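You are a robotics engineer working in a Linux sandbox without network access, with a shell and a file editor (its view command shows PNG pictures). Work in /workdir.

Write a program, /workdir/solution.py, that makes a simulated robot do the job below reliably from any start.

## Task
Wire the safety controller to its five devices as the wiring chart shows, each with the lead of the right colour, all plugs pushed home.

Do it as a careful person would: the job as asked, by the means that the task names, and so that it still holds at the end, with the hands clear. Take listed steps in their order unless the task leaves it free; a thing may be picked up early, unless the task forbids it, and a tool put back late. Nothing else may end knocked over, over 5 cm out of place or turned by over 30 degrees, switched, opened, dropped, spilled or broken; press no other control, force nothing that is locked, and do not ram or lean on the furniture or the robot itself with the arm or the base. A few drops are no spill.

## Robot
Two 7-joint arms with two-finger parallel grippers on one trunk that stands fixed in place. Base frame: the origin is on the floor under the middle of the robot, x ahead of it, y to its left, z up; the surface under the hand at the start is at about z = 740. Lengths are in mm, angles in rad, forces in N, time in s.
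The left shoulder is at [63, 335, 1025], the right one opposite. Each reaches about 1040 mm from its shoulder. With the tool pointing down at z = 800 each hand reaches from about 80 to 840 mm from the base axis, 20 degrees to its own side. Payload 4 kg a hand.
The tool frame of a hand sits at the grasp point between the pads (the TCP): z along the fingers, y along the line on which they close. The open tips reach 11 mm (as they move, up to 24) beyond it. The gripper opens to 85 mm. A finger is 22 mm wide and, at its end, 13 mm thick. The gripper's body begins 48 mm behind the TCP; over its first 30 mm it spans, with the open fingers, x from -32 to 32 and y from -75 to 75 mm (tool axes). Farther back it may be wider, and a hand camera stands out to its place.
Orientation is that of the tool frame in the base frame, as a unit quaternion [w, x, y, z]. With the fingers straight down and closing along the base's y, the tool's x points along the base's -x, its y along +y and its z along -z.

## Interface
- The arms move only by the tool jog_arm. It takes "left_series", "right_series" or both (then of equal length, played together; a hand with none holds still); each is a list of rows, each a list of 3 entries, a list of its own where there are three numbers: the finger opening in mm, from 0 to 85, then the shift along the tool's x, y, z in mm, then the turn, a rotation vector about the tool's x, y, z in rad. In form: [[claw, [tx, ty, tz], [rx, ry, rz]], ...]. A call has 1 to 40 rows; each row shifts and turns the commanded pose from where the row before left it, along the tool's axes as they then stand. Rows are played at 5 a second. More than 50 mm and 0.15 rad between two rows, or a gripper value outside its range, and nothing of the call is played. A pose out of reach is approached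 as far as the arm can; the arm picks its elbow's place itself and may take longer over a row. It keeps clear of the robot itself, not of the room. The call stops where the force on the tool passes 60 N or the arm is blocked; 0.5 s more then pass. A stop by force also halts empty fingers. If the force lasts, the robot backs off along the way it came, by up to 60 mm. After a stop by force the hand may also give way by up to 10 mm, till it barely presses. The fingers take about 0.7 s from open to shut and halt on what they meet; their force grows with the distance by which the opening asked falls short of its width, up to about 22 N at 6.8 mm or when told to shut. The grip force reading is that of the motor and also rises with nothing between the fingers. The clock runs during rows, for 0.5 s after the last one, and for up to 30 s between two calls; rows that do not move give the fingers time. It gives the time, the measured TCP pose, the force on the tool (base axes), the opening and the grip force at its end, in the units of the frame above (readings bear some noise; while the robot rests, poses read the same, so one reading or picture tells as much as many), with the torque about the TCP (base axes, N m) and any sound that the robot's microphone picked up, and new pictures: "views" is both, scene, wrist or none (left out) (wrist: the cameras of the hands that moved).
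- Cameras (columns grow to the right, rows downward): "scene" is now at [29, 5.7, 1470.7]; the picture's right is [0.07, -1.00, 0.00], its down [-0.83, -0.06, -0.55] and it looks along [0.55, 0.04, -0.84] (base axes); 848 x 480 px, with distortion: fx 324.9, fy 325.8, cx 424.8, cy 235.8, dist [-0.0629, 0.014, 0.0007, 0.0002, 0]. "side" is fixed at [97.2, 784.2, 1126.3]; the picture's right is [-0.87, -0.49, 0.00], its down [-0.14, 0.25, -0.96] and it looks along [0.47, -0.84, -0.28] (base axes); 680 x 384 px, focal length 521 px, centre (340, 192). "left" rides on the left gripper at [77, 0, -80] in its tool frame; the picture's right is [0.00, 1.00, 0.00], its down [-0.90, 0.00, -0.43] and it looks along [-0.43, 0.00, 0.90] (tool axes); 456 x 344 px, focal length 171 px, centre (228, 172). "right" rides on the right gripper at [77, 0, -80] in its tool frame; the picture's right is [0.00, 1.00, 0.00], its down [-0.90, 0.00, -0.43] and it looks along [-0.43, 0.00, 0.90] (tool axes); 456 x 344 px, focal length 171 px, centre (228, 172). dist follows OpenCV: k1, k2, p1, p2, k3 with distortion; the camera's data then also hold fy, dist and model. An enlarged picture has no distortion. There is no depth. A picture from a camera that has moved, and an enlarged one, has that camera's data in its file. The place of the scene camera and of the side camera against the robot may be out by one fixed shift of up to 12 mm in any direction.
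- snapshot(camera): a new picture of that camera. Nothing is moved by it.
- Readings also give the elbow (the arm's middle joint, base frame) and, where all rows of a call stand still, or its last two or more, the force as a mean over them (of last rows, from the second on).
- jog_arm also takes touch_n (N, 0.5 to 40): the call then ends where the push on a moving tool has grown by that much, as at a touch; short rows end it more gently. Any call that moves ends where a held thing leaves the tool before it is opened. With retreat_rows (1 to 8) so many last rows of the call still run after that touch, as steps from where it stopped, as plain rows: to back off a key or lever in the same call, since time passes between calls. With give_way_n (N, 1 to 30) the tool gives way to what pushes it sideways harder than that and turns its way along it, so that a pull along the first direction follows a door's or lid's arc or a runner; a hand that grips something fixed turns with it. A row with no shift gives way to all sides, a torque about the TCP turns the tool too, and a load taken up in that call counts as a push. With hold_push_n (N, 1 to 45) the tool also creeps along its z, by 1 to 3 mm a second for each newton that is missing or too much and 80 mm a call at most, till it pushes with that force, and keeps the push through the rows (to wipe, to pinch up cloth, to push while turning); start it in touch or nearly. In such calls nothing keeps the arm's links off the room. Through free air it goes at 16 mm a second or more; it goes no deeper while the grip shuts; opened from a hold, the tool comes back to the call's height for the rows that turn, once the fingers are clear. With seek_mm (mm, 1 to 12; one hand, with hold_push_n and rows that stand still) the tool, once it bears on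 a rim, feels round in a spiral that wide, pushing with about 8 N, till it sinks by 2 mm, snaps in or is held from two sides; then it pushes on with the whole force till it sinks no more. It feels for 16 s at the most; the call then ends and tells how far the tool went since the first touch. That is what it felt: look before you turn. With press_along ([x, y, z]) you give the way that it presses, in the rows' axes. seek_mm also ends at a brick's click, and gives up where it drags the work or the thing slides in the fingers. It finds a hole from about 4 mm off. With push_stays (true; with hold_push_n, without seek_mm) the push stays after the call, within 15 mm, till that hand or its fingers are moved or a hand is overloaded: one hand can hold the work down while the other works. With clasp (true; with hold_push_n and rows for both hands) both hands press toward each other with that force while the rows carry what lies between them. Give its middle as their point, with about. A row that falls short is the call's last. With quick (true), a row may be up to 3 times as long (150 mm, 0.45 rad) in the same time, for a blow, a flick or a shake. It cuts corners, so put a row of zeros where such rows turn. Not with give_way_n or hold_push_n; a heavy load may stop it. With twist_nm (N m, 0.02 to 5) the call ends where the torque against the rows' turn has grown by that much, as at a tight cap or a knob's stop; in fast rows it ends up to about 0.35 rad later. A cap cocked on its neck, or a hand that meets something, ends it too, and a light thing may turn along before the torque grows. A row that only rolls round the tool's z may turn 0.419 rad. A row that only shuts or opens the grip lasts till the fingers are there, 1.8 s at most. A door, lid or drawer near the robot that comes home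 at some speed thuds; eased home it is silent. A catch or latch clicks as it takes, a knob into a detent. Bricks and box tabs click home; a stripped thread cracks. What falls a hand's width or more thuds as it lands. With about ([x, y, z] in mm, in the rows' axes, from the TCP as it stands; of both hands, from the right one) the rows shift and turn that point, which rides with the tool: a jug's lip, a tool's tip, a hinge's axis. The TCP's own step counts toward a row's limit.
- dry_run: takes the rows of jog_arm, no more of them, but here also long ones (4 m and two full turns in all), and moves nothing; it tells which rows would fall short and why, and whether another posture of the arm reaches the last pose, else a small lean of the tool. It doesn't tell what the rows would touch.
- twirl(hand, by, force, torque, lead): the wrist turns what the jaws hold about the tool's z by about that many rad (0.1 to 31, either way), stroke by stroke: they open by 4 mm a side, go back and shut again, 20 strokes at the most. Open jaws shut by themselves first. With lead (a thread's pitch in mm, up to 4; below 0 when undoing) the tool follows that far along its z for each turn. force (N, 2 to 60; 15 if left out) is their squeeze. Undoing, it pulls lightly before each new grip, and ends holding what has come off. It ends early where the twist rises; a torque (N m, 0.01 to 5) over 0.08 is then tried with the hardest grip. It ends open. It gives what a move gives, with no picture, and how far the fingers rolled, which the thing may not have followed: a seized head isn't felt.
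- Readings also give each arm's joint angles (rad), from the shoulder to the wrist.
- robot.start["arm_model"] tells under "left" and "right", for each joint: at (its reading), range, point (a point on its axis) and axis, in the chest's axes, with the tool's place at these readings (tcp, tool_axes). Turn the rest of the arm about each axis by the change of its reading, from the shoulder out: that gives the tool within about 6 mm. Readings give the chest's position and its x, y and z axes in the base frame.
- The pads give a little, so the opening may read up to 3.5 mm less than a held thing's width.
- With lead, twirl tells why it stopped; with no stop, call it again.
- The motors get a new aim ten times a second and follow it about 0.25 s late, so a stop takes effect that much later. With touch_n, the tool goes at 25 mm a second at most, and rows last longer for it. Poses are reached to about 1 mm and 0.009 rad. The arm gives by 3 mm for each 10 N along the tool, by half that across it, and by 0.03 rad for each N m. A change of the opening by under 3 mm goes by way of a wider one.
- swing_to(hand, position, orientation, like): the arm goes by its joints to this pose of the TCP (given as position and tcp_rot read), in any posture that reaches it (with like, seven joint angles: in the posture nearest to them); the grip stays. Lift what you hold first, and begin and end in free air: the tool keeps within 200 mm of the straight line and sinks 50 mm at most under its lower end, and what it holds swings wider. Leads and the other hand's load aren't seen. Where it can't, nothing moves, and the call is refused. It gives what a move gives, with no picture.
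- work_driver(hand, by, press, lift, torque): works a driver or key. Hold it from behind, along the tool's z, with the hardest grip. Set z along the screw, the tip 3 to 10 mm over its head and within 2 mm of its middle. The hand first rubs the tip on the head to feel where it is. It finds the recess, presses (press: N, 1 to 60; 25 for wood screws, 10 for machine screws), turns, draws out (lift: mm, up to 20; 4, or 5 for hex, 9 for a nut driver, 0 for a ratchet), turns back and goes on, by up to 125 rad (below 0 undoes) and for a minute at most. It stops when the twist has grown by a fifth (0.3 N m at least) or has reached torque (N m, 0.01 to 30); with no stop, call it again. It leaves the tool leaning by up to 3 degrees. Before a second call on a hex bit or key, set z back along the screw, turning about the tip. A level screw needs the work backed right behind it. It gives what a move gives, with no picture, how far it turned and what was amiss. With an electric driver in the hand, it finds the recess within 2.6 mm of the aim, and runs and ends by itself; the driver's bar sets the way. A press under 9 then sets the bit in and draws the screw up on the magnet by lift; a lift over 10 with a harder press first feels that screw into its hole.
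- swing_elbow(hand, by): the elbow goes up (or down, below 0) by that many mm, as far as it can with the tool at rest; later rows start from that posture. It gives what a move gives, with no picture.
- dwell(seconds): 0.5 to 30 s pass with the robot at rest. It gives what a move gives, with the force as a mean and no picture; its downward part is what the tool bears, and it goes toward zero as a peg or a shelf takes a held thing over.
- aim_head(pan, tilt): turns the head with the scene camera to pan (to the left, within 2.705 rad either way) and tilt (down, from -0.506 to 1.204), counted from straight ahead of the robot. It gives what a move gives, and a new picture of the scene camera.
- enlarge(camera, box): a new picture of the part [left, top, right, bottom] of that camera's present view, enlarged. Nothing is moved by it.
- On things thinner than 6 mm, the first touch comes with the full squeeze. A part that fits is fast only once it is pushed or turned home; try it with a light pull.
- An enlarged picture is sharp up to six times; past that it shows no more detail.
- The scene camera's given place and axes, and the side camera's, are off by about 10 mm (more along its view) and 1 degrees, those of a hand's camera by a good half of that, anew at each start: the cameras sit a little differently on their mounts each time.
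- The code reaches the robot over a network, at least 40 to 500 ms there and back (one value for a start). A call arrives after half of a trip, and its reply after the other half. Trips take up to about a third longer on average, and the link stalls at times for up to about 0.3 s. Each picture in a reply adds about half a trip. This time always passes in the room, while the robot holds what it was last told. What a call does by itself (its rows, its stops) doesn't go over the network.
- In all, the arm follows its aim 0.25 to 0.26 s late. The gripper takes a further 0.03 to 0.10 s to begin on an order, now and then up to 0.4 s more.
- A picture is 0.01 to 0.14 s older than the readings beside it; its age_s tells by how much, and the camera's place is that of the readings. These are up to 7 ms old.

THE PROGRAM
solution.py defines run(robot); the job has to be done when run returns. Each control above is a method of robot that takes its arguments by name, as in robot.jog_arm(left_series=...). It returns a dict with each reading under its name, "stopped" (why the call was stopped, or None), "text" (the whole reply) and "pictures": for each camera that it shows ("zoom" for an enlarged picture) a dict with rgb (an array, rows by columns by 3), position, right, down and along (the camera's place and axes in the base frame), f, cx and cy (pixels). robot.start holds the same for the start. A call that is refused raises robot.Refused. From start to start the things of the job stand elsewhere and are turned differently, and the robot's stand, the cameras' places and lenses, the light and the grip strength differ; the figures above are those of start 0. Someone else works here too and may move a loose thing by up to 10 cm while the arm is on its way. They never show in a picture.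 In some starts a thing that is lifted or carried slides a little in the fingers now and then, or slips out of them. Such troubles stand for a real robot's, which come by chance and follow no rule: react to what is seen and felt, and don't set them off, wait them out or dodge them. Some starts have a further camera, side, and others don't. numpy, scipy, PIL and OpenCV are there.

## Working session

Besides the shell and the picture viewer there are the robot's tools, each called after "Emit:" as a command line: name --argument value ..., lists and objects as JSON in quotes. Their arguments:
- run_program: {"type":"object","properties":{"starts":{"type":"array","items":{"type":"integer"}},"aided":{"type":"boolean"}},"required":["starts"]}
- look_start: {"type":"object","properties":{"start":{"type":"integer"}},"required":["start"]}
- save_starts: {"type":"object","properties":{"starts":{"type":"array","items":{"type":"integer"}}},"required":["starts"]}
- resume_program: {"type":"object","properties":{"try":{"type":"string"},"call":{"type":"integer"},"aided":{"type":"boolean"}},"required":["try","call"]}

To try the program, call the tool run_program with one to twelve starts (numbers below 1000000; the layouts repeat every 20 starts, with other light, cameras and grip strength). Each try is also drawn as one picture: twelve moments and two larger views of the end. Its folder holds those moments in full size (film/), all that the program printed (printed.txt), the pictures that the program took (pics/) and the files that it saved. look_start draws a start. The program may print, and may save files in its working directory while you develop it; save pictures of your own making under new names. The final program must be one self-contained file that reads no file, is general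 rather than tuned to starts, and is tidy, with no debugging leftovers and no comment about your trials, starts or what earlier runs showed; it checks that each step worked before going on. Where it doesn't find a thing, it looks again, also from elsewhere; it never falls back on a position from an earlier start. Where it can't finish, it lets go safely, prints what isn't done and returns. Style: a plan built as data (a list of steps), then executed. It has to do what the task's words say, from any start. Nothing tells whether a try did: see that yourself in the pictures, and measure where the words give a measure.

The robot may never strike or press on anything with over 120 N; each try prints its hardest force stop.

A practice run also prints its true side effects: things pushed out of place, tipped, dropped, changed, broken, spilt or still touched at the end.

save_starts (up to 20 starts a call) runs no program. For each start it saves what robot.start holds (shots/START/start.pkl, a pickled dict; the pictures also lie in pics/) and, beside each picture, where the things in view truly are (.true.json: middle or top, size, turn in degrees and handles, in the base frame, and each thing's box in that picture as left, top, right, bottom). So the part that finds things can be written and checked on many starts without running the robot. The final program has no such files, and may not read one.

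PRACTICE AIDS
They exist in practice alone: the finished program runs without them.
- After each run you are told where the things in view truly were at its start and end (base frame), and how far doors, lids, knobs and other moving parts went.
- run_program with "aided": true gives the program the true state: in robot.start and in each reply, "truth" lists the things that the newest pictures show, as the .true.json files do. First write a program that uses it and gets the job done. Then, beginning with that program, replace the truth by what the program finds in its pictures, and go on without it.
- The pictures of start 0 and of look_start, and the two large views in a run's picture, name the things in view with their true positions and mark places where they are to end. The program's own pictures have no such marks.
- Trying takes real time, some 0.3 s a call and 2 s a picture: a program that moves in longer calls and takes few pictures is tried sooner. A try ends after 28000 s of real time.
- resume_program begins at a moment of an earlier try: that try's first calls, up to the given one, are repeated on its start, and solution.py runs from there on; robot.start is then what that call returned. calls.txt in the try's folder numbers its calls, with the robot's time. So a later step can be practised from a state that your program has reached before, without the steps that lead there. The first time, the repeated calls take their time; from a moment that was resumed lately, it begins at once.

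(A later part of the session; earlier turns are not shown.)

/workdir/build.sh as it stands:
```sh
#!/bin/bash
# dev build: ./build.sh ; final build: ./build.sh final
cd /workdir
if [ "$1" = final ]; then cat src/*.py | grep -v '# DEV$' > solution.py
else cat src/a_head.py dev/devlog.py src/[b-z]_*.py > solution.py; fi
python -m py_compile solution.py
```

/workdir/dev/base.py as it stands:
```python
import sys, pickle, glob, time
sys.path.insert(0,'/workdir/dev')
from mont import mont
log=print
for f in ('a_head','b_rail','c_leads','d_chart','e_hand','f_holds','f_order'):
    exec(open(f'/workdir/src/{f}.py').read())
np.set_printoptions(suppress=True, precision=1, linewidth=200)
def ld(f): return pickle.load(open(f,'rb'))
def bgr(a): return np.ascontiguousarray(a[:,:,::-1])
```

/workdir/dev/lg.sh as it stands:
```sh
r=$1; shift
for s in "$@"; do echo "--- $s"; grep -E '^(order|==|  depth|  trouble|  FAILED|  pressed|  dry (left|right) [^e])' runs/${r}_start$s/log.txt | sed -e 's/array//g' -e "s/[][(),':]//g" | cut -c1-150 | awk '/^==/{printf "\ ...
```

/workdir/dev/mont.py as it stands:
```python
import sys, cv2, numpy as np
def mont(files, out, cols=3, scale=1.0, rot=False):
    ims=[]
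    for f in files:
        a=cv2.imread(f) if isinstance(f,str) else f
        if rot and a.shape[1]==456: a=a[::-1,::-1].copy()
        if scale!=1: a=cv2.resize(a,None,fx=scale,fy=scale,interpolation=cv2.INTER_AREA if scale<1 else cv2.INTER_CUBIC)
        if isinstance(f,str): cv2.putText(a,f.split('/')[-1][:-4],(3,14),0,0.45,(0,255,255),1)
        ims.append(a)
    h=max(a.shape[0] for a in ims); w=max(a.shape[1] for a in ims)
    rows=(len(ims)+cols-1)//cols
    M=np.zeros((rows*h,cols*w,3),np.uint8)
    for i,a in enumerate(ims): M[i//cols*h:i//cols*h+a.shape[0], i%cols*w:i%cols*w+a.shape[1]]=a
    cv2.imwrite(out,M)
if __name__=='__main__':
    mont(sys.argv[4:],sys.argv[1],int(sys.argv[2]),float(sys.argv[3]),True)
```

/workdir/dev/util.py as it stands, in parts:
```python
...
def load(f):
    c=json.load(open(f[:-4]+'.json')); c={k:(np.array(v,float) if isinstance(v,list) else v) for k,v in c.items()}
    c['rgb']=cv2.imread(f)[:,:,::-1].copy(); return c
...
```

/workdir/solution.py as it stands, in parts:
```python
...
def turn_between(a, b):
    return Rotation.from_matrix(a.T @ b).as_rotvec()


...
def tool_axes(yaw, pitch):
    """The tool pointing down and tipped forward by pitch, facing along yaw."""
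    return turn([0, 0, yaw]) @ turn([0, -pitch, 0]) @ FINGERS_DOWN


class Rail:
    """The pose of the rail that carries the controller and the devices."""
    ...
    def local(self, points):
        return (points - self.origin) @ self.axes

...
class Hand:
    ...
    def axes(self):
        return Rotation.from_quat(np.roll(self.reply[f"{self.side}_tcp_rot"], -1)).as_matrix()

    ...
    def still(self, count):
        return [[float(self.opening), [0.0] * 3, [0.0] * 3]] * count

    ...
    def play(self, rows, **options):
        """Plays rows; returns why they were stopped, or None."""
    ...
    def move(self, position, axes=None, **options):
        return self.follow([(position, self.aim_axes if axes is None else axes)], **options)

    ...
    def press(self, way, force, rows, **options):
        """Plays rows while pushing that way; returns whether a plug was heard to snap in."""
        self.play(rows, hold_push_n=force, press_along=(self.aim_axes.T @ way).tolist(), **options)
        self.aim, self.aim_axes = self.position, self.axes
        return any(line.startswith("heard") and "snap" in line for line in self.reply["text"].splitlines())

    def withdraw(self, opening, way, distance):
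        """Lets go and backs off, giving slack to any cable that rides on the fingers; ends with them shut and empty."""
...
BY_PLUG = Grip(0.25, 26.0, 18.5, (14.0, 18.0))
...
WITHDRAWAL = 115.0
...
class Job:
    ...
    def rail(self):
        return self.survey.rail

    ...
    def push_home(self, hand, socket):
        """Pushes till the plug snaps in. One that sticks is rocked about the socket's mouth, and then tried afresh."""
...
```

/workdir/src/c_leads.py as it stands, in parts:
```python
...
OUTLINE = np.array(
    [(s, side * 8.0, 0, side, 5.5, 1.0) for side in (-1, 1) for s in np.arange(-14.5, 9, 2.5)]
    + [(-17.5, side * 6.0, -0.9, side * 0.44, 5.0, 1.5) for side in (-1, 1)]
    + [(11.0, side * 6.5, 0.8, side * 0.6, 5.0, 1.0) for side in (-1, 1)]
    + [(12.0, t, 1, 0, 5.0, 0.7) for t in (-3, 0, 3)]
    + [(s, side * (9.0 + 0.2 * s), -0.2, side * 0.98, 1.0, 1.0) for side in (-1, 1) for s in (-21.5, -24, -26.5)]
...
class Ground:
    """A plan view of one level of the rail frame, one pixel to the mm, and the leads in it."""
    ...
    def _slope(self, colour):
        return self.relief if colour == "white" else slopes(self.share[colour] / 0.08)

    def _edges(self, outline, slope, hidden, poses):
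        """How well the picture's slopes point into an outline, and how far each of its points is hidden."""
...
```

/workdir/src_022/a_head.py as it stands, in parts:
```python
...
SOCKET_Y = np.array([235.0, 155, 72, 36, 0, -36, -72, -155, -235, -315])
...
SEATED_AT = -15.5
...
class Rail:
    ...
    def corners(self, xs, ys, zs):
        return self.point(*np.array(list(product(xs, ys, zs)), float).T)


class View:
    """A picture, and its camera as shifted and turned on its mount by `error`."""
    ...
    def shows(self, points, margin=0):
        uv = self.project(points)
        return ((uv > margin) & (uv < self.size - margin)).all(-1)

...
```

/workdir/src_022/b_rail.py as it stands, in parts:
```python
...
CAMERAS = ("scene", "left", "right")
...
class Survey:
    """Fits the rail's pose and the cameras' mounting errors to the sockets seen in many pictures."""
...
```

```bash
cd /workdir && sed -n 300,316p runs/022_start80/calls.txt | cut -c1-220; python - <<'E'
import pickle,sys
sys.path.insert(0,'/workdir')
s=pickle.load(open('runs/022_start80/survey.pkl','rb')); print(list(map(float,s['pose'])))
E
grep -n "depth" runs/022_start80/log.txt; grep -n -B6 -A14 "pressed" runs/022_start69/log.txt | cut -c1-220 | head -80
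```

```text
300 794.1 s dry_run
301 797.1 s jog_arm
302 800.0 s jog_arm
303 801.6 s jog_arm
304 803.2 s jog_arm
305 804.8 s jog_arm
306 812.6 s jog_arm
307 814.8 s jog_arm
308 818.0 s jog_arm
309 820.2 s jog_arm
310 821.6 s jog_arm
311 838.9 s jog_arm
312 841.1 s jog_arm
313 842.5 s jog_arm
314 843.9 s jog_arm
315 846.9 s jog_arm
316 853.4 s jog_arm
[643.0718433612643, 130.52346823110136, 789.7502124162695, 0.0031972986177851007]
93:  depth [17.7  0.1  1.3] True
114:  depth [17.3 -0.9  2.1] True
135:  depth [17.4  0.2  1.3] True
156:  depth [18.6  0.3  2.1] True
177:  depth [18.7 -0.2  1.1] True
200:  depth [17.3  0.5  1.8] True
223:  depth [15.8 -0.4  1.1] True
267:  depth [16.3  0.8  2.2] True
308:  depth [18.6 -0.1  0.7] True
331:  depth [11.6 -0.4  3. ] False
335:  depth [14.  -1.   4.2] False
402:  depth [10.6 -0.6  2.7] False
406:  depth [13.5 -4.6  5.2] False
456:  depth [11.8  0.5  3.5] False
460:  depth [13.4  0.4  3.8] False
510:  depth [12.4  0.7  4.7] False
514:  depth [13.3 -0.8  2.1] False
583:  depth [18.3  0.2  1.5] True
333-  check white 6 0.5 False
334-  check white 9 None True
335-order ['y!', 'w9']
336-      left t 835.0 p [535.9  67.2 915.9] F [0.5, 0.9, -0.3] w 22.2 None [] 
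337-      left t 841.0 p [562.8  66.2 810.1] F [0.3, 0.2, -0.6] w 22.2 None [] 5
338-      left t 842.9 p [562.5  66.  809.6] F [-0.4, 0.4, 0.1] w 15.9 None [] 
339:  pressed yellow 3 7.0
340-      left t 860.2 p [563.3  65.4 810.9] F [-6.8, 9.0, -7.7] w 15.9 None [] 
341-  depth [ 1.7 -0.3  2.1] False
342-      left t 862.6 p [563.6  65.  811.3] F [-21.8, 13.6, -3.7] w 16.3 None [] 
343-      left t 864.2 p [563.1  65.1 810.7] F [-3.2, 8.6, -5.9] w 16.3 None [] 
344-      left t 872.4 p [563.3  65.8 808.9] F [-1.0, -0.6, 0.6] w 16.3 stopped in row 2 (left hand): it sank and bears again, or is held from two sides; the commanded pose is now the measured one [] 
345-  depth [1.7 0.1 0.1] False
346-      left t 874.8 p [564.   65.5 808.9] F [-22.8, 4.6, 6.5] w 16.3 None [] 
347-      left t 876.4 p [563.7  65.4 808.3] F [-1.6, 0.2, 0.4] w 16.3 None [] 
348-      left t 878.0 p [539.7  65.3 808.1] F [-0.8, 0.0, 0.0] w 16.3 None ['heard: pop'] 
349-      left t 881.2 p [536.5  65.6 868.1] F [-0.5, -1.2, -0.2] w 16.3 None [] 7
350-      left t 888.0 p [471.9  65.1 778.9] F [-0.7, -0.5, -0.1] w 16.3 None [] 7
351-      left t 889.8 p [475.2  65.1 767.3] F [-0.3, 0.9, 0.9] w 16.3 stopped in row 4 (left hand): the force on the tool changed by as much as was asked; the commanded pose now lies on the row's line, as far along as t
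352-      left t 891.6 p [475.2  65.1 767.3] F [0.5, -0.3, -0.4] w 33.8 None [] 
353-      left t 897.6 p [475.8  66.4 883.4] F [-0.2, 0.1, -0.5] w 33.8 None [] 3
--
425-  check white 6 0.5 False
426-  check white 9 0.5 False
427-order ['y!']
428-      left t 1024.5 p [538.9  64.1 912.6] F [1.2, -0.1, 0.8] w 21.7 None [] 
429-      left t 1029.8 p [565.5  65.3 808.3] F [-0.7, -0.2, 0.2] w 21.7 None [] 5
430-      left t 1031.7 p [565.5  66.1 808.7] F [-1.3, 2.3, 0.8] w 15.9 None [] 
431:  pressed yellow 3 3.0
432-      left t 1049.1 p [565.9  67.4 810.2] F [-7.6, 2.7, -6.0] w 15.9 None [] 
433-  depth [0.3 1.7 1.4] False
434-      left t 1051.5 p [566.2  67.2 810.5] F [-22.5, 6.4, -0.3] w 15.9 None [] 
435-      left t 1053.1 p [565.8  67.  810. ] F [-2.3, 4.2, -5.4] w 15.9 None [] 
436-      left t 1070.5 p [566.3  68.  809.4] F [-8.8, 4.1, -3.3] w 15.9 None [] 
437-  depth [0.7 2.3 0.6] False
438-      left t 1072.9 p [566.6  67.7 809.7] F [-23.0, 7.4, -0.4] w 15.9 None [] 
439-      left t 1074.5 p [566.2  67.6 809.2] F [-3.3, 5.4, -5.4] w 15.9 None [] 
440-      left t 1076.1 p [543.1  64.  811.7] F [-0.1, 0.6, 0.1] w 15.9 None ['heard: pop'] 
441-      left t 1079.3 p [540.4  64.9 872.2] F [0.1, -0.3, 0.1] w 15.9 None [] 7
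442-      left t 1086.2 p [475.3  65.7 783.3] F [0.8, -0.6, -0.5] w 15.9 None [] 7
443-      left t 1087.8 p [477.9  65.3 767.9] F [0.6, 0.7, -0.1] w 15.9 None [] 5
444-      left t 1089.6 p [477.9  65.3 767.9] F [-0.2, 0.4, 0.1] w 34.2 None [] 
445-      left t 1095.6 p [474.7  66.1 883.3] F [0.2, -1.3, -0.4] w 34.2 None [] 3
```

```bash
cd /workdir && sed -n 322,345p runs/022_start80/log.txt | cut -c1-200; cat > dev/exp4.py <<'E'


def run(robot):
    job = Job(robot)
    job.survey = Survey(Rail([643.0718433612643, 130.52346823110136, 789.7502124162695, 0.0031972986178]))
    hand = job.hands['right']
    hand.opening = 0.0
    print(job.rail.local(hand.position), hand.width)
    ok = job.push_home(hand, 9)
    print('snapped', ok, job.rail.local(hand.position), turn_between(tool_axes(job.rail.yaw, BY_PLUG.pitch), hand.axes))
    hand.play(hand.still(2), views='wrist')
    for n in (3, 5, 8):
        s = hand.move(hand.aim - 8 * job.rail.axes[:, 0], step=1, touch_n=n)
        print(n, s and s[:70], job.rail.local(hand.position), hand.force, [l for l in hand.reply['text'].split('\n') if l.startswith('heard')])
        hand.press(job.rail.axes[:, 0], 1, hand.still(5))
    hand.withdraw(22.0, -hand.aim_axes[:, 2], WITHDRAWAL)
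    print(open('log.txt').read())
E
grep -n "class Survey" -A22 src/b_rail.py; ./build.sh; cat dev/exp4.py >> solution.py
```

```text
      right t 797.1 p [ 546.2 -163.6  841.2] F [-0.4, -0.8, 0.5] w 0.0 None [] 
      right t 800.0 p [ 546.4 -162.5  784.6] F [-0.1, -0.1, 0.2] w 0.0 None [] 5
      right t 801.6 p [ 546.4 -162.5  784.7] F [0.3, -0.1, 0.7] w 26.0 None [] 
      right t 803.2 p [ 545.5 -162.7  766.8] F [0.1, 0.1, 0.0] w 26.0 None [] 5
  down [-1.1 -0.4 -0.4]
      right t 804.8 p [ 545.6 -162.8  767.1] F [0.6, 0.3, 1.6] w 16.0 None [] 
      right t 812.6 p [ 597.7 -185.5  840.2] F [-0.2, -0.5, -0.2] w 16.0 None [] 4
      right t 814.8 p [ 603.3 -186.   809.4] F [-1.1, -0.4, 0.6] w 16.0 None [] 8
      right t 818.0 p [ 614.5 -185.   812.1] F [0.1, 0.7, 0.0] w 16.0 stopped in row 2 (right hand): it sank and bears again, or is held from two sides; the commanded pose is now the measured one [] 
  depth [11.6 -0.4  3. ] False
      right t 820.2 p [ 615.7 -184.8  812.5] F [-22.7, -3.9, 7.7] w 16.0 None [] 
      right t 821.6 p [ 615.2 -184.7  811.5] F [-1.0, -1.3, 5.9] w 16.0 None [] 
      right t 838.9 p [ 616.9 -185.6  813.3] F [-7.6, -2.4, 0.3] w 16.0 None [] 
  depth [14.  -1.   4.2] False
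      right t 841.1 p [ 617.3 -185.5  813.6] F [-21.7, -5.1, 6.0] w 16.0 None [] 
      right t 842.5 p [ 616.4 -185.4  812.8] F [-0.2, -3.1, 5.5] w 16.0 None [] 
      right t 843.9 p [ 589.8 -183.7  807.9] F [-1.0, 0.6, 0.8] w 16.0 None [] 
      right t 846.9 p [ 587.8 -185.5  868.5] F [0.7, -0.1, -0.3] w 16.0 None [] 7
      right t 853.4 p [ 557.4 -160.5  779.8] F [-0.3, -0.4, -0.9] w 16.0 None [] 7
      right t 854.8 p [ 558.1 -160.5  766.3] F [1.0, -0.2, 2.7] w 16.0 None [] 5
      right t 856.4 p [ 558.  -160.8  765.6] F [0.3, 0.0, 0.6] w 34.2 None [] 
      right t 862.2 p [ 554.5 -162.1  880.6] F [1.1, -0.1, -0.3] w 34.2 None [] 3
      right t 864.0 p [ 554.5 -162.1  880.5] F [0.8, 0.0, -1.0] w 0.1 None [] 
  trouble the plug did not snap in
90:class Survey:
91-    """Fits the rail's pose and the cameras' mounting errors to the sockets seen in many pictures."""
92-
93-    def __init__(self, rail):
94-        self.rail = rail
95-        self.errors = np.zeros((len(CAMERAS), 6))
96-        self.shots = []
97-        self.misfit = 0.0
98-
99-    def view(self, camera, picture):
100-        return View(picture, self.errors[CAMERAS.index(camera)])
101-
102-    def sightings(self, camera):
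103-        return [len(found) for name, _, found in self.shots if name == camera]
104-
105-    def add(self, camera, picture):
106-        view, rail = self.view(camera, picture), self.rail
107-        if not self.sightings(camera):
108-            rail = Rail([*rail.point(*socket_row_shift(view, rail)), rail.yaw])
109-        found = sockets_seen(view, rail, 9)
110-        if len(found) >= (2 if self.sightings(camera) else 7):
111-            self.shots.append((camera, picture, found))
112-            self._fit()
```

Emit:
resume_program --try "022_start80" --call 307

```text
start 80: the program ran to its end; ended at 864 s after 15 calls; force stops 0; side effects: none; picture: runs/023_start80/film.png
truly, at the start (base frame, mm): red lead middle [451.0, 256.0, 743.0]; red plug middle [540.0, 349.0, 748.0], turned -57.0 degrees; red plug middle [574.0, 299.0, 748.0], turned -55.0 degrees; yellow lead middle [420.0, 104.0, 743.0]; yellow plug middle [544.0, 140.0, 748.0], turned -87.0 degrees; yellow plug middle [547.0, 80.0, 748.0], turned -87.0 degrees; green lead middle [405.0, -91.0, 744.0]; green plug middle [525.0, -140.0, 748.0], turned -125.0 degrees; green plug middle [491.0, -189.0, 748.0], turned -124.0 degrees; blue lead middle [408.0, 240.0, 745.0]; blue plug middle [539.0, 241.0, 748.0], turned -98.0 degrees; blue plug middle [523.0, 184.0, 748.0], turned -101.0 degrees; white lead middle [357.0, -65.0, 745.0]; white plug middle [465.0, 21.0, 748.0], turned -64.0 degrees; white plug middle [477.0, -43.0, 748.0], turned -65.0 degrees; wiring chart middle [806.0, 90.0, 913.0], turned -90.0 degrees
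truly, at the end (base frame, mm): red lead middle [504.0, 247.0, 765.0]; red plug middle [627.0, 285.0, 791.0], turned -90.0 degrees; red plug middle [627.0, 202.0, 790.0], turned -90.0 degrees; yellow lead middle [506.0, 271.0, 765.0]; yellow plug middle [627.0, 365.0, 791.0], turned -90.0 degrees; yellow plug middle [618.0, 168.0, 784.0], turned -95.0 degrees; green lead middle [517.0, 13.0, 768.0]; green plug middle [627.0, 130.0, 790.0], turned -89.0 degrees; green plug middle [627.0, -105.0, 791.0], turned -90.0 degrees; blue lead middle [506.0, 38.0, 763.0]; blue plug middle [627.0, 95.0, 790.0], turned -91.0 degrees; blue plug middle [626.0, -24.0, 790.0], turned -92.0 degrees; white lead middle [542.0, -57.0, 774.0]; white plug middle [627.0, -185.0, 791.0], turned -90.0 degrees; white plug middle [627.0, 59.0, 790.0], turned -78.0 degrees; wiring chart middle [806.0, 90.0, 913.0], turned -90.0 degrees
[ -40.8 -315.9   19.7] 16.0
snapped True [ -24.2 -315.    17.1] [ 0.  -0.2  0. ]
3 stopped in row 3 (right hand): the force on the tool changed by as muc [ -24.2 -315.1   17.1] [-1.3  0.  -0.7] []
5 stopped in row 4 (right hand): the force on the tool changed by as muc [ -24.2 -315.1   17.1] [-0.2  0.5 -3.3] []
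8 stopped in row 5 (right hand): the force on the tool changed by as muc [ -24.3 -315.1   17.2] [ 0.1 -0.3 -2.7] []
      right t 838.0 p [ 617.4 -184.7  813. ] F [-0.5, 0.4, 0.3] w 16.0 stopped in row 2 (right hand): it sank and bears again, or is held from two sides; the commanded pose is now the measured one [] 
  depth [14.1  0.8  3.5] False
      right t 839.4 p [ 618.2 -184.7  813.6] F [-23.1, -2.9, 8.2] w 16.0 None [] 
  rock 0.0 [14.9  0.8  4.1] False
      right t 841.4 p [ 618.3 -184.6  810.8] F [-22.3, -3.8, 6.1] w 16.0 None [] 
  rock 0.1 [15.   0.9  1.3] False
      right t 843.4 p [ 620.2 -184.6  807.3] F [-21.8, -3.1, 4.7] w 16.0 None ['heard: snap'] 
  rock 0.1 [16.9  0.8 -2.2] True
      right t 845.0 p [ 619.9 -184.6  806.9] F [0.5, 0.2, -4.0] w 16.0 None [] 
      right t 846.1 p [ 619.9 -184.7  806.9] F [-0.1, 0.1, -2.4] w 16.0 None [] 
      right t 847.3 p [ 619.9 -184.7  806.9] F [-1.3, 0.0, -0.7] w 16.0 stopped in row 3 (right hand): the force on the tool changed by as much as was asked; the commanded pose now lies on the row's line, as far along as the tool got [] 3
      right t 848.9 p [ 619.9 -184.7  807. ] F [-0.2, 0.5, -3.7] w 16.0 None [] 
      right t 850.3 p [ 619.9 -184.7  806.9] F [-0.2, 0.5, -3.3] w 16.0 stopped in row 4 (right hand): the force on the tool changed by as much as was asked; the commanded pose now lies on the row's line, as far along as the tool got [] 5
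      right t 851.9 p [ 619.9 -184.7  807. ] F [1.0, 0.4, -2.7] w 16.0 None [] 
      right t 853.5 p [ 619.8 -184.7  807. ] F [0.1, -0.3, -2.7] w 16.0 stopped in row 5 (right hand): the force on the tool changed by as much as was asked; the commanded pose now lies on the row's line, as far along as the tool got [] 8
      right t 855.1 p [ 619.9 -184.8  807. ] F [-2.9, 2.6, -2.4] w 16.0 None [] 
      right t 856.7 p [ 620.8 -185.9  808.1] F [0.3, -0.6, 1.0] w 22.2 None [] 
      right t 862.6 p [ 575.7 -185.2  914.5] F [-0.3, 0.0, 0.2] w 22.2 None [] 3
      right t 864.2 p [ 575.3 -185.   914.1] F [-0.6, 0.0, -0.2] w 0.1 None []
```

View /workdir/runs/023_start80/film.png

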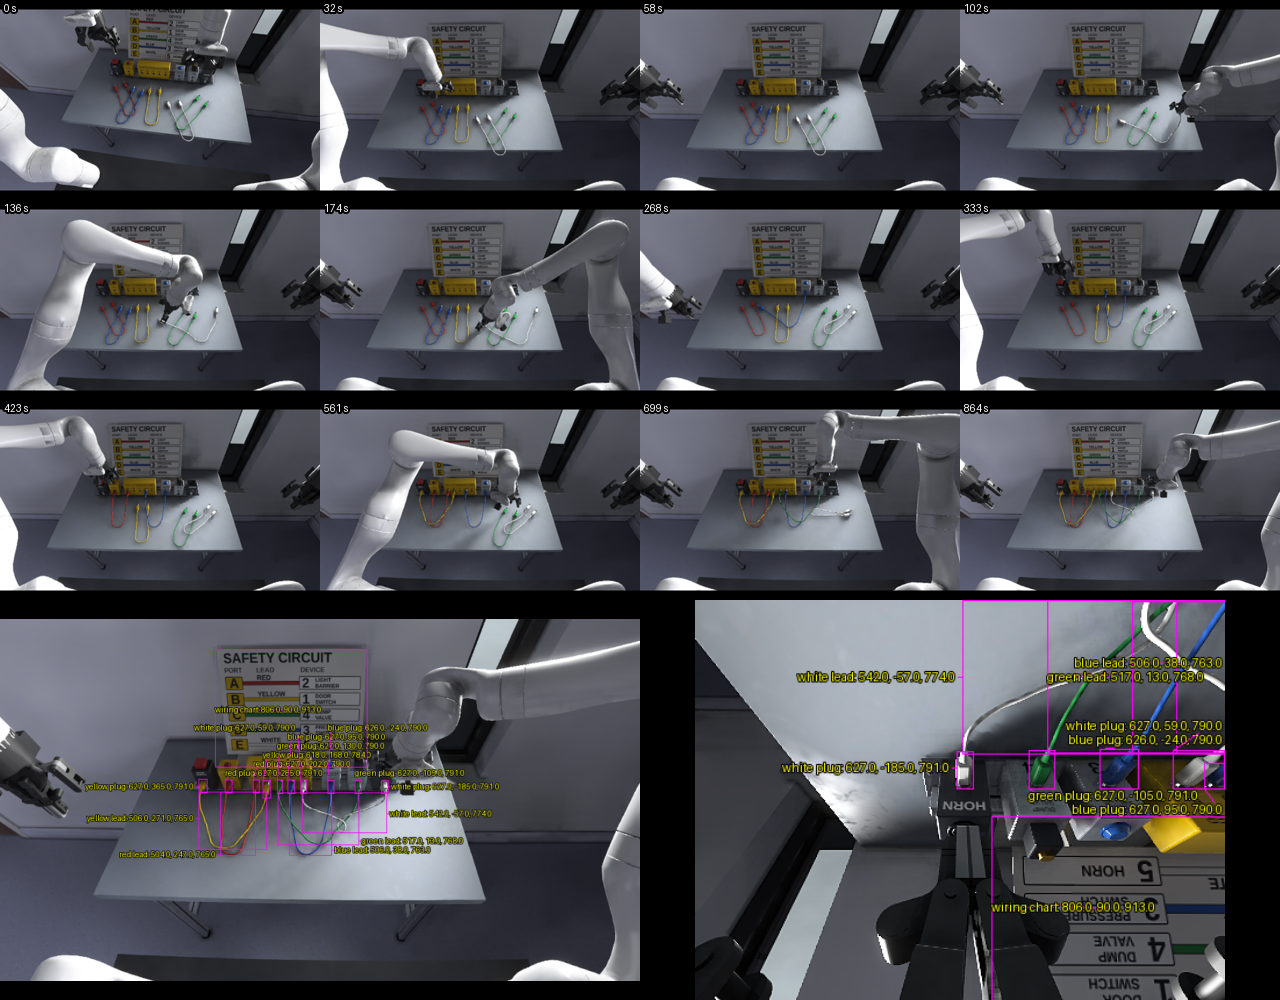

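```bash
cd /workdir && bash dev/lg.sh 022 80; ls runs/022_start80 | head -60 | tr '\n' ' '; cat runs/022_start80/printed.txt | head -20
```

```text
--- 80
 |order aside {white -395}
== white None -165. -174. 0.45 Carry r 0.1 plug 1.5 h160 
== white None -194. -144. 1.21 Shift l 2.9 plug 1.5 -20. 0. -0.61
== white None -211. -143. 0.86 Carry r 0.5 plug 1.5 h160 |order b7 b5 r2 r1 y0 y3 g4 g8 w6 w9
== blue 7 -119. 53. -0.19 Carry l 0.0 plug 1.5 h120 | depth 17.7 0.1 1.3 True
== blue 5 -95. 110. 0.95 Carry l 0.0 plug 1.5 h160 | depth 17.3 -0.9 2.1 True
== red 2 -68. 168. 0.61 Carry l 0.0 plug 1.5 h120 | depth 17.4 0.2 1.3 True
== red 1 -102. 219. 0.60 Carry l 0.0 plug 1.5 h160 | depth 18.6 0.3 2.1 True
== yellow 0 -98. 10. 0.03 Carry l 0.0 plug 1.5 h120 via309 | depth 18.7 -0.2 1.1 True | dry right right hand would fall short row 7 row 7 joint 4 at its end 1 is at the shoulder; short by 11.0 mm and 0.0 rad; another posture of th
== yellow 3 -104. -19. -1.11 Carry r 1.7 plug 1.5 h90 -10. 10. 0.00 | depth 17.3 0.5 1.8 True
== green 4 -120. -269. -0.60 Carry l 0.1 plug 1.5 h120 | depth 15.8 -0.4 1.1 True
== green 8 -133. -334. -1.11 Carry r 0.1 plug 1.5 h160 | trouble the lead caught on something
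== green 8 -129. -335. -1.13 Carry r 7.5 plug 6.5 h160 | depth 16.3 0.8 2.2 True
== white 6 -149. -390. -1.47 Shift r 8.7 cable42 0.5 -30. -20. 0.00
== white 6 -178. -406. -1.43 Carry r 0.3 plug 1.5 h120 | depth 18.6 -0.1 0.7 True
== white 9 -96. -301. -1.38 Carry r 0.2 plug 1.5 h90 | depth 11.6 -0.4 3. False | depth 14. -1. 4.2 False | trouble the plug did not snap in
== white 9 -82. -302. -1.26 Shift r 14.8 cable141 0.5 0. 10. 0.00 | trouble the fingers closed to 0.0 mm
== white 9 -78. -302. -1.00 Shift r 17.8 cable81 0.5 -40. 30. 0.00
== white 9 -100. -271. -1.11 Carry r 0.1 plug 1.5 h90 | depth 10.6 -0.6 2.7 False | depth 13.5 -4.6 5.2 False | trouble the plug did not snap in
== white 9 -80. -275. -1.04 Shift r 23.4 cable100 0.5 -30. 30. 0.00
== white 9 -85. -242. -0.93 Carry r 0.2 plug 6.5 h90 | depth 11.8 0.5 3.5 False | depth 13.4 0.4 3.8 False | trouble the plug did not snap in
== white 9 -48. -269. -0.65 Shift r 33.6 cable71 0.5 -70. 40. 0.00
== white 9 -98. -239. -0.92 Carry r 3.2 plug 1.5 h90 | depth 12.4 0.7 4.7 False | depth 13.3 -0.8 2.1 False | trouble the plug did not snap in
== white 9 -52. -251. -0.61 Shift l 14.8 cable52 0.5 -80. -90. 0.00 | FAILED plug the white lead into its device the plug could not be brought there |order w9
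== white 9 -153. -345. -1.41 Carry r 0.2 plug 1.5 h160 | depth 18.3 0.2 1.5 True |order 

r1:0.0 r2:0.0 y0:0.5 y3:None g4:2.0 g8:2.0 b5:2.5 b7:2.0 w6:1.0 w9:NoneE r1:0.0 r2:0.5 y0:0.5 y3:None g4:1.5 g8:2.0 b5:2.5 b7:1.5 w6:1.0 w9:0.0 
 10 heard: snap' 
calls.txt film film.png log.txt near003.pkl near005.pkl near006.pkl near009.pkl near011.pkl near013.pkl near015.pkl near017.pkl near019.pkl near021.pkl near023.pkl near025.pkl near027.pkl near028.pkl near029.pkl near031.pkl near033.pkl near035.pkl near036.pkl near038.pkl near039.pkl near041.pkl near042.pkl near044.pkl near045.pkl near048.pkl over001.pkl over002.pkl over004.pkl over007.pkl over008.pkl over010.pkl over012.pkl over014.pkl over016.pkl over018.pkl over020.pkl over022.pkl over024.pkl over026.pkl over030.pkl over032.pkl over034.pkl over037.pkl over040.pkl over043.pkl over046.pkl over047.pkl over049.pkl pics printed.txt solution.py survey.pkl green 8 the lead caught on something
white 9 the plug did not snap in
white 9 the fingers closed to 0.0 mm
white 9 the plug did not snap in
white 9 the plug did not snap in
white 9 the plug did not snap in
All five leads are wired and their plugs are home.
1412.5
```

View /workdir/runs/022_start80/film.png

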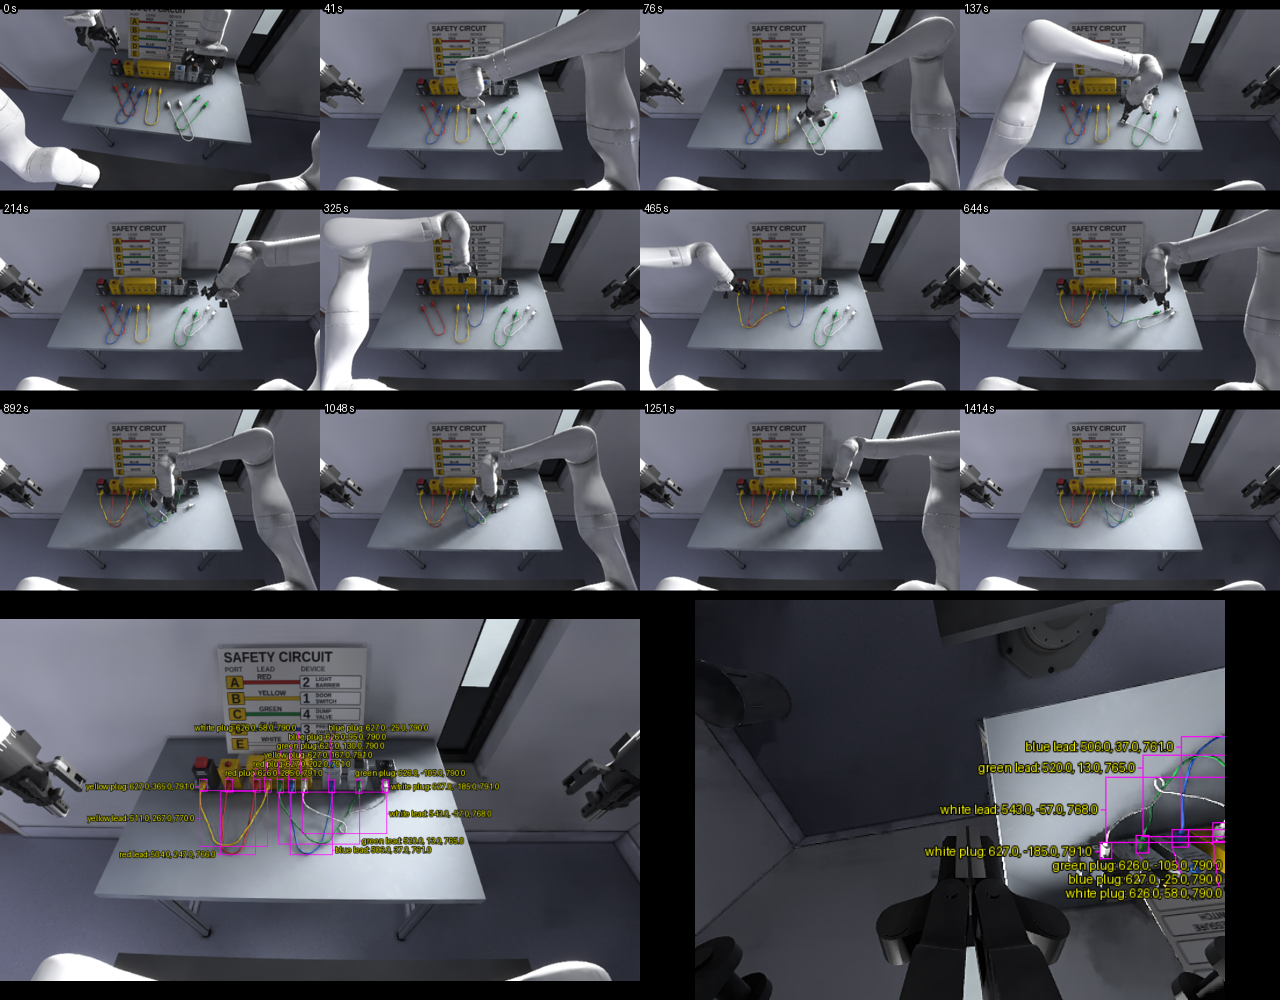

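```bash
cd /workdir && sed -n 205,232p runs/022_start80/log.txt | cut -c1-200; ls runs/022_start80/film; cat dev/ov.py
```

```text
      right t 529.2 p [601.  171.1 925.1] F [0.8, -0.6, 0.0] w 21.9 None [] 3
      right t 530.8 p [601.  171.1 925. ] F [-0.2, 0.2, 0.7] w 0.0 None [] 
      right t 536.1 p [ 331.5 -462.3 1078.9] F [-0.6, -0.3, 0.5] w 0.0 None [] 
  kept over020
      left t 543.3 p [ 548.2 -140.1  955.7] F [0.0, 0.8, 0.1] w 0.0 None [] 
  kept near021
  look left [-117.5 -269.4] 0.0 [(array([-119.6, -268.9]), np.float64(-0.6), np.float64(0.91)), (array([-139.8, -329.6]), np.float64(-0.41), np.float64(0.9))]
  dry left every row is in reach
== green 4 [-120. -269.] -0.60 Carry l 0.1 plug 1.5 h120 
      left t 546.0 p [ 517.5 -134.6  841.5] F [0.1, 0.3, -0.1] w 0.0 None [] 
      left t 549.0 p [ 516.3 -134.5  784.7] F [-0.3, -0.2, -0.1] w 0.0 None [] 5
      left t 550.8 p [ 516.3 -134.4  784.9] F [0.4, -0.2, -0.2] w 26.0 None [] 
      left t 552.4 p [ 517.4 -134.7  767.8] F [1.1, 0.6, 0.2] w 26.0 None [] 5
  down [ 0.4 -1.   0.6]
      left t 554.0 p [ 517.4 -134.7  767.8] F [-0.2, -0.3, 0.5] w 16.1 None [] 
      left t 571.0 p [598.2 127.5 838.6] F [-0.1, -0.7, 0.1] w 16.1 None [] 4
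      left t 573.0 p [603.7 128.9 809.5] F [-0.5, -0.4, -0.2] w 16.1 None [] 8
      left t 577.1 p [618.3 130.  810.9] F [-0.4, 0.9, -1.5] w 16.1 stopped in row 2 (left hand): it sank and bears again, or is held from two sides; the commanded pose is now the measured one ['heard
  depth [15.8 -0.4  1.1] True
      left t 578.5 p [618.7 129.7 811.1] F [-22.0, 3.5, 8.0] w 16.1 None [] 
      left t 581.0 p [618.6 129.8 811.1] F [-0.2, 0.2, 0.1] w 22.0 None [] 
      left t 586.8 p [606.2 128.5 922.5] F [-0.3, -0.3, 0.6] w 22.0 None [] 3
      left t 588.6 p [606.1 128.5 922.4] F [0.2, 0.4, 0.7] w 0.3 None [] 
      left t 591.8 p [ 336.3  460.7 1073.5] F [-0.1, 0.3, -0.4] w 0.3 None [] 
  kept over022
      right t 597.8 p [ 531.2 -206.4  956.5] F [-0.2, 0.5, -0.5] w 0.0 None [] 
  kept near023
  look right [-132.6 -334.5] 0.0 [(array([-132.9, -334.2]), np.float64(-1.11), np.float64(0.8))]
00_0s.png
01_41s.png
02_76s.png
03_137s.png
04_214s.png
05_325s.png
06_465s.png
07_644s.png
08_892s.png
09_1048s.png
10_1251s.png
11_1414s.png
exec(open('/workdir/dev/base.py').read())
def ortho(r,f,step=1.8):
    s=ld(f'runs/{r}/survey.pkl'); rail=Rail(s['pose']); d=ld(f)
    xs=np.arange(45,-360,-step); ys=np.arange(430,-530,-step)
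    Y,X=np.meshgrid(ys,xs); G=rail.point(X,Y,-42.)
    vs=[View(p,s['errors'][0]) for p in d['pics']]
    im=bgr(np.where((Y>-30)[...,None],vs[0].sample(G),vs[-1].sample(G)))
    cv2.putText(im,r[4:]+' '+f[-6:-4],(3,im.shape[0]-5),0,0.5,(0,255,255),1)
    return im
if __name__=='__main__':
    ims=[]
    for r in sys.argv[1:]:
        r,*sel=r.split(':')
        fs=sorted(glob.glob(f'runs/{r}/over*.pkl'))
        if sel: fs=[fs[int(i)] for i in sel[0].split(',')]
        ims+=[ortho(r,f) for f in fs]
    mont(ims,"v/b.png",3)
```

```bash
cd /workdir && ./build.sh && cat dev/base.py && cat > dev/t22.py <<'E'
exec(open('/workdir/dev/base.py').read())
import collections
res=collections.defaultdict(list); ims=[]
for f in sorted(glob.glob('runs/02[012]_*/near*.pkl')):
    r=f.split('/')[1]; d=ld(f)
    if not d['seated'] or d['xs'][1]<-5: continue
    s=ld(f'runs/{r}/survey.pkl'); rail=Rail(s['pose'])
    v=View(d['pic'],s['errors'][CAMERAS.index(d['side'])])
    ks=[k for k in d['seated'] if abs(SOCKET_Y[k]-d['place'][1])<80 and v.shows(rail.corners([-62,0],[SOCKET_Y[k]-12,SOCKET_Y[k]+12],[0])).all()]
    if not ks: continue
    y=round(d['place'][1])
    g=Ground([v],rail,(-120,15),(y-120,y+120),level=0.0)
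    for k in ks:
        c=d['seated'][k]
        out=np.arange(-5.0,16.0,0.5); poses=np.column_stack(np.broadcast_arrays(SEATED_AT-out,SOCKET_Y[k],0.0))
        fits=np.average(g._edges(OUTLINE,g._slope(c),g.coloured,poses)[0],-1,OUTLINE[:,5])
        res[c,k].append((out[fits.argmax()],round(fits.max(),2)))
    ims.append(bgr(np.clip(g.rgb,0,255).astype(np.uint8)[::-1,::-1]))
for k,v in sorted(res.items()): print(k,' '.join(f'{a}/{b}' for a,b in v))
mont(ims[:20],'v/a.png',5)
E
python dev/t22.py
```

```text
import sys, pickle, glob, time
sys.path.insert(0,'/workdir/dev')
from mont import mont
log=print
for f in ('a_head','b_rail','c_leads','d_chart','e_hand','f_holds','f_order'):
    exec(open(f'/workdir/src/{f}.py').read())
np.set_printoptions(suppress=True, precision=1, linewidth=200)
def ld(f): return pickle.load(open(f,'rb'))
def bgr(a): return np.ascontiguousarray(a[:,:,::-1])
('blue', 5) 1.5/0.71 0.5/0.82 1.0/0.84 1.0/0.82 1.0/0.82 1.5/0.77 0.0/0.49 0.5/0.79 0.0/0.71 0.5/0.51 0.5/0.63 0.5/0.53 0.5/0.56 0.0/0.6 0.0/0.57 0.0/0.62 0.5/0.64 0.5/0.63 0.0/0.64 1.0/0.72 1.0/0.79 1.0/0.86 1.5/0.81 0.0/0.8
('blue', 7) -1.0/0.94 0.0/0.89 0.5/0.91
('green', 4) 3.5/0.47 1.0/0.86 0.5/0.85 2.0/0.76
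('green', 8) 0.0/0.9 0.0/0.9 1.0/0.92 1.0/0.91 1.0/0.68 1.5/0.9 2.0/0.87 1.5/0.8
('red', 2) 0.5/0.85 0.0/0.86 0.0/0.56 0.0/0.74 0.5/0.71 0.5/0.67 0.5/0.76 1.0/0.9 1.5/0.91 0.5/0.9 1.0/0.86 0.0/0.58 1.0/0.62
('white', 6) 4.0/0.8
('yellow', 3) 0.5/0.81 -0.5/0.73 0.5/0.73
```

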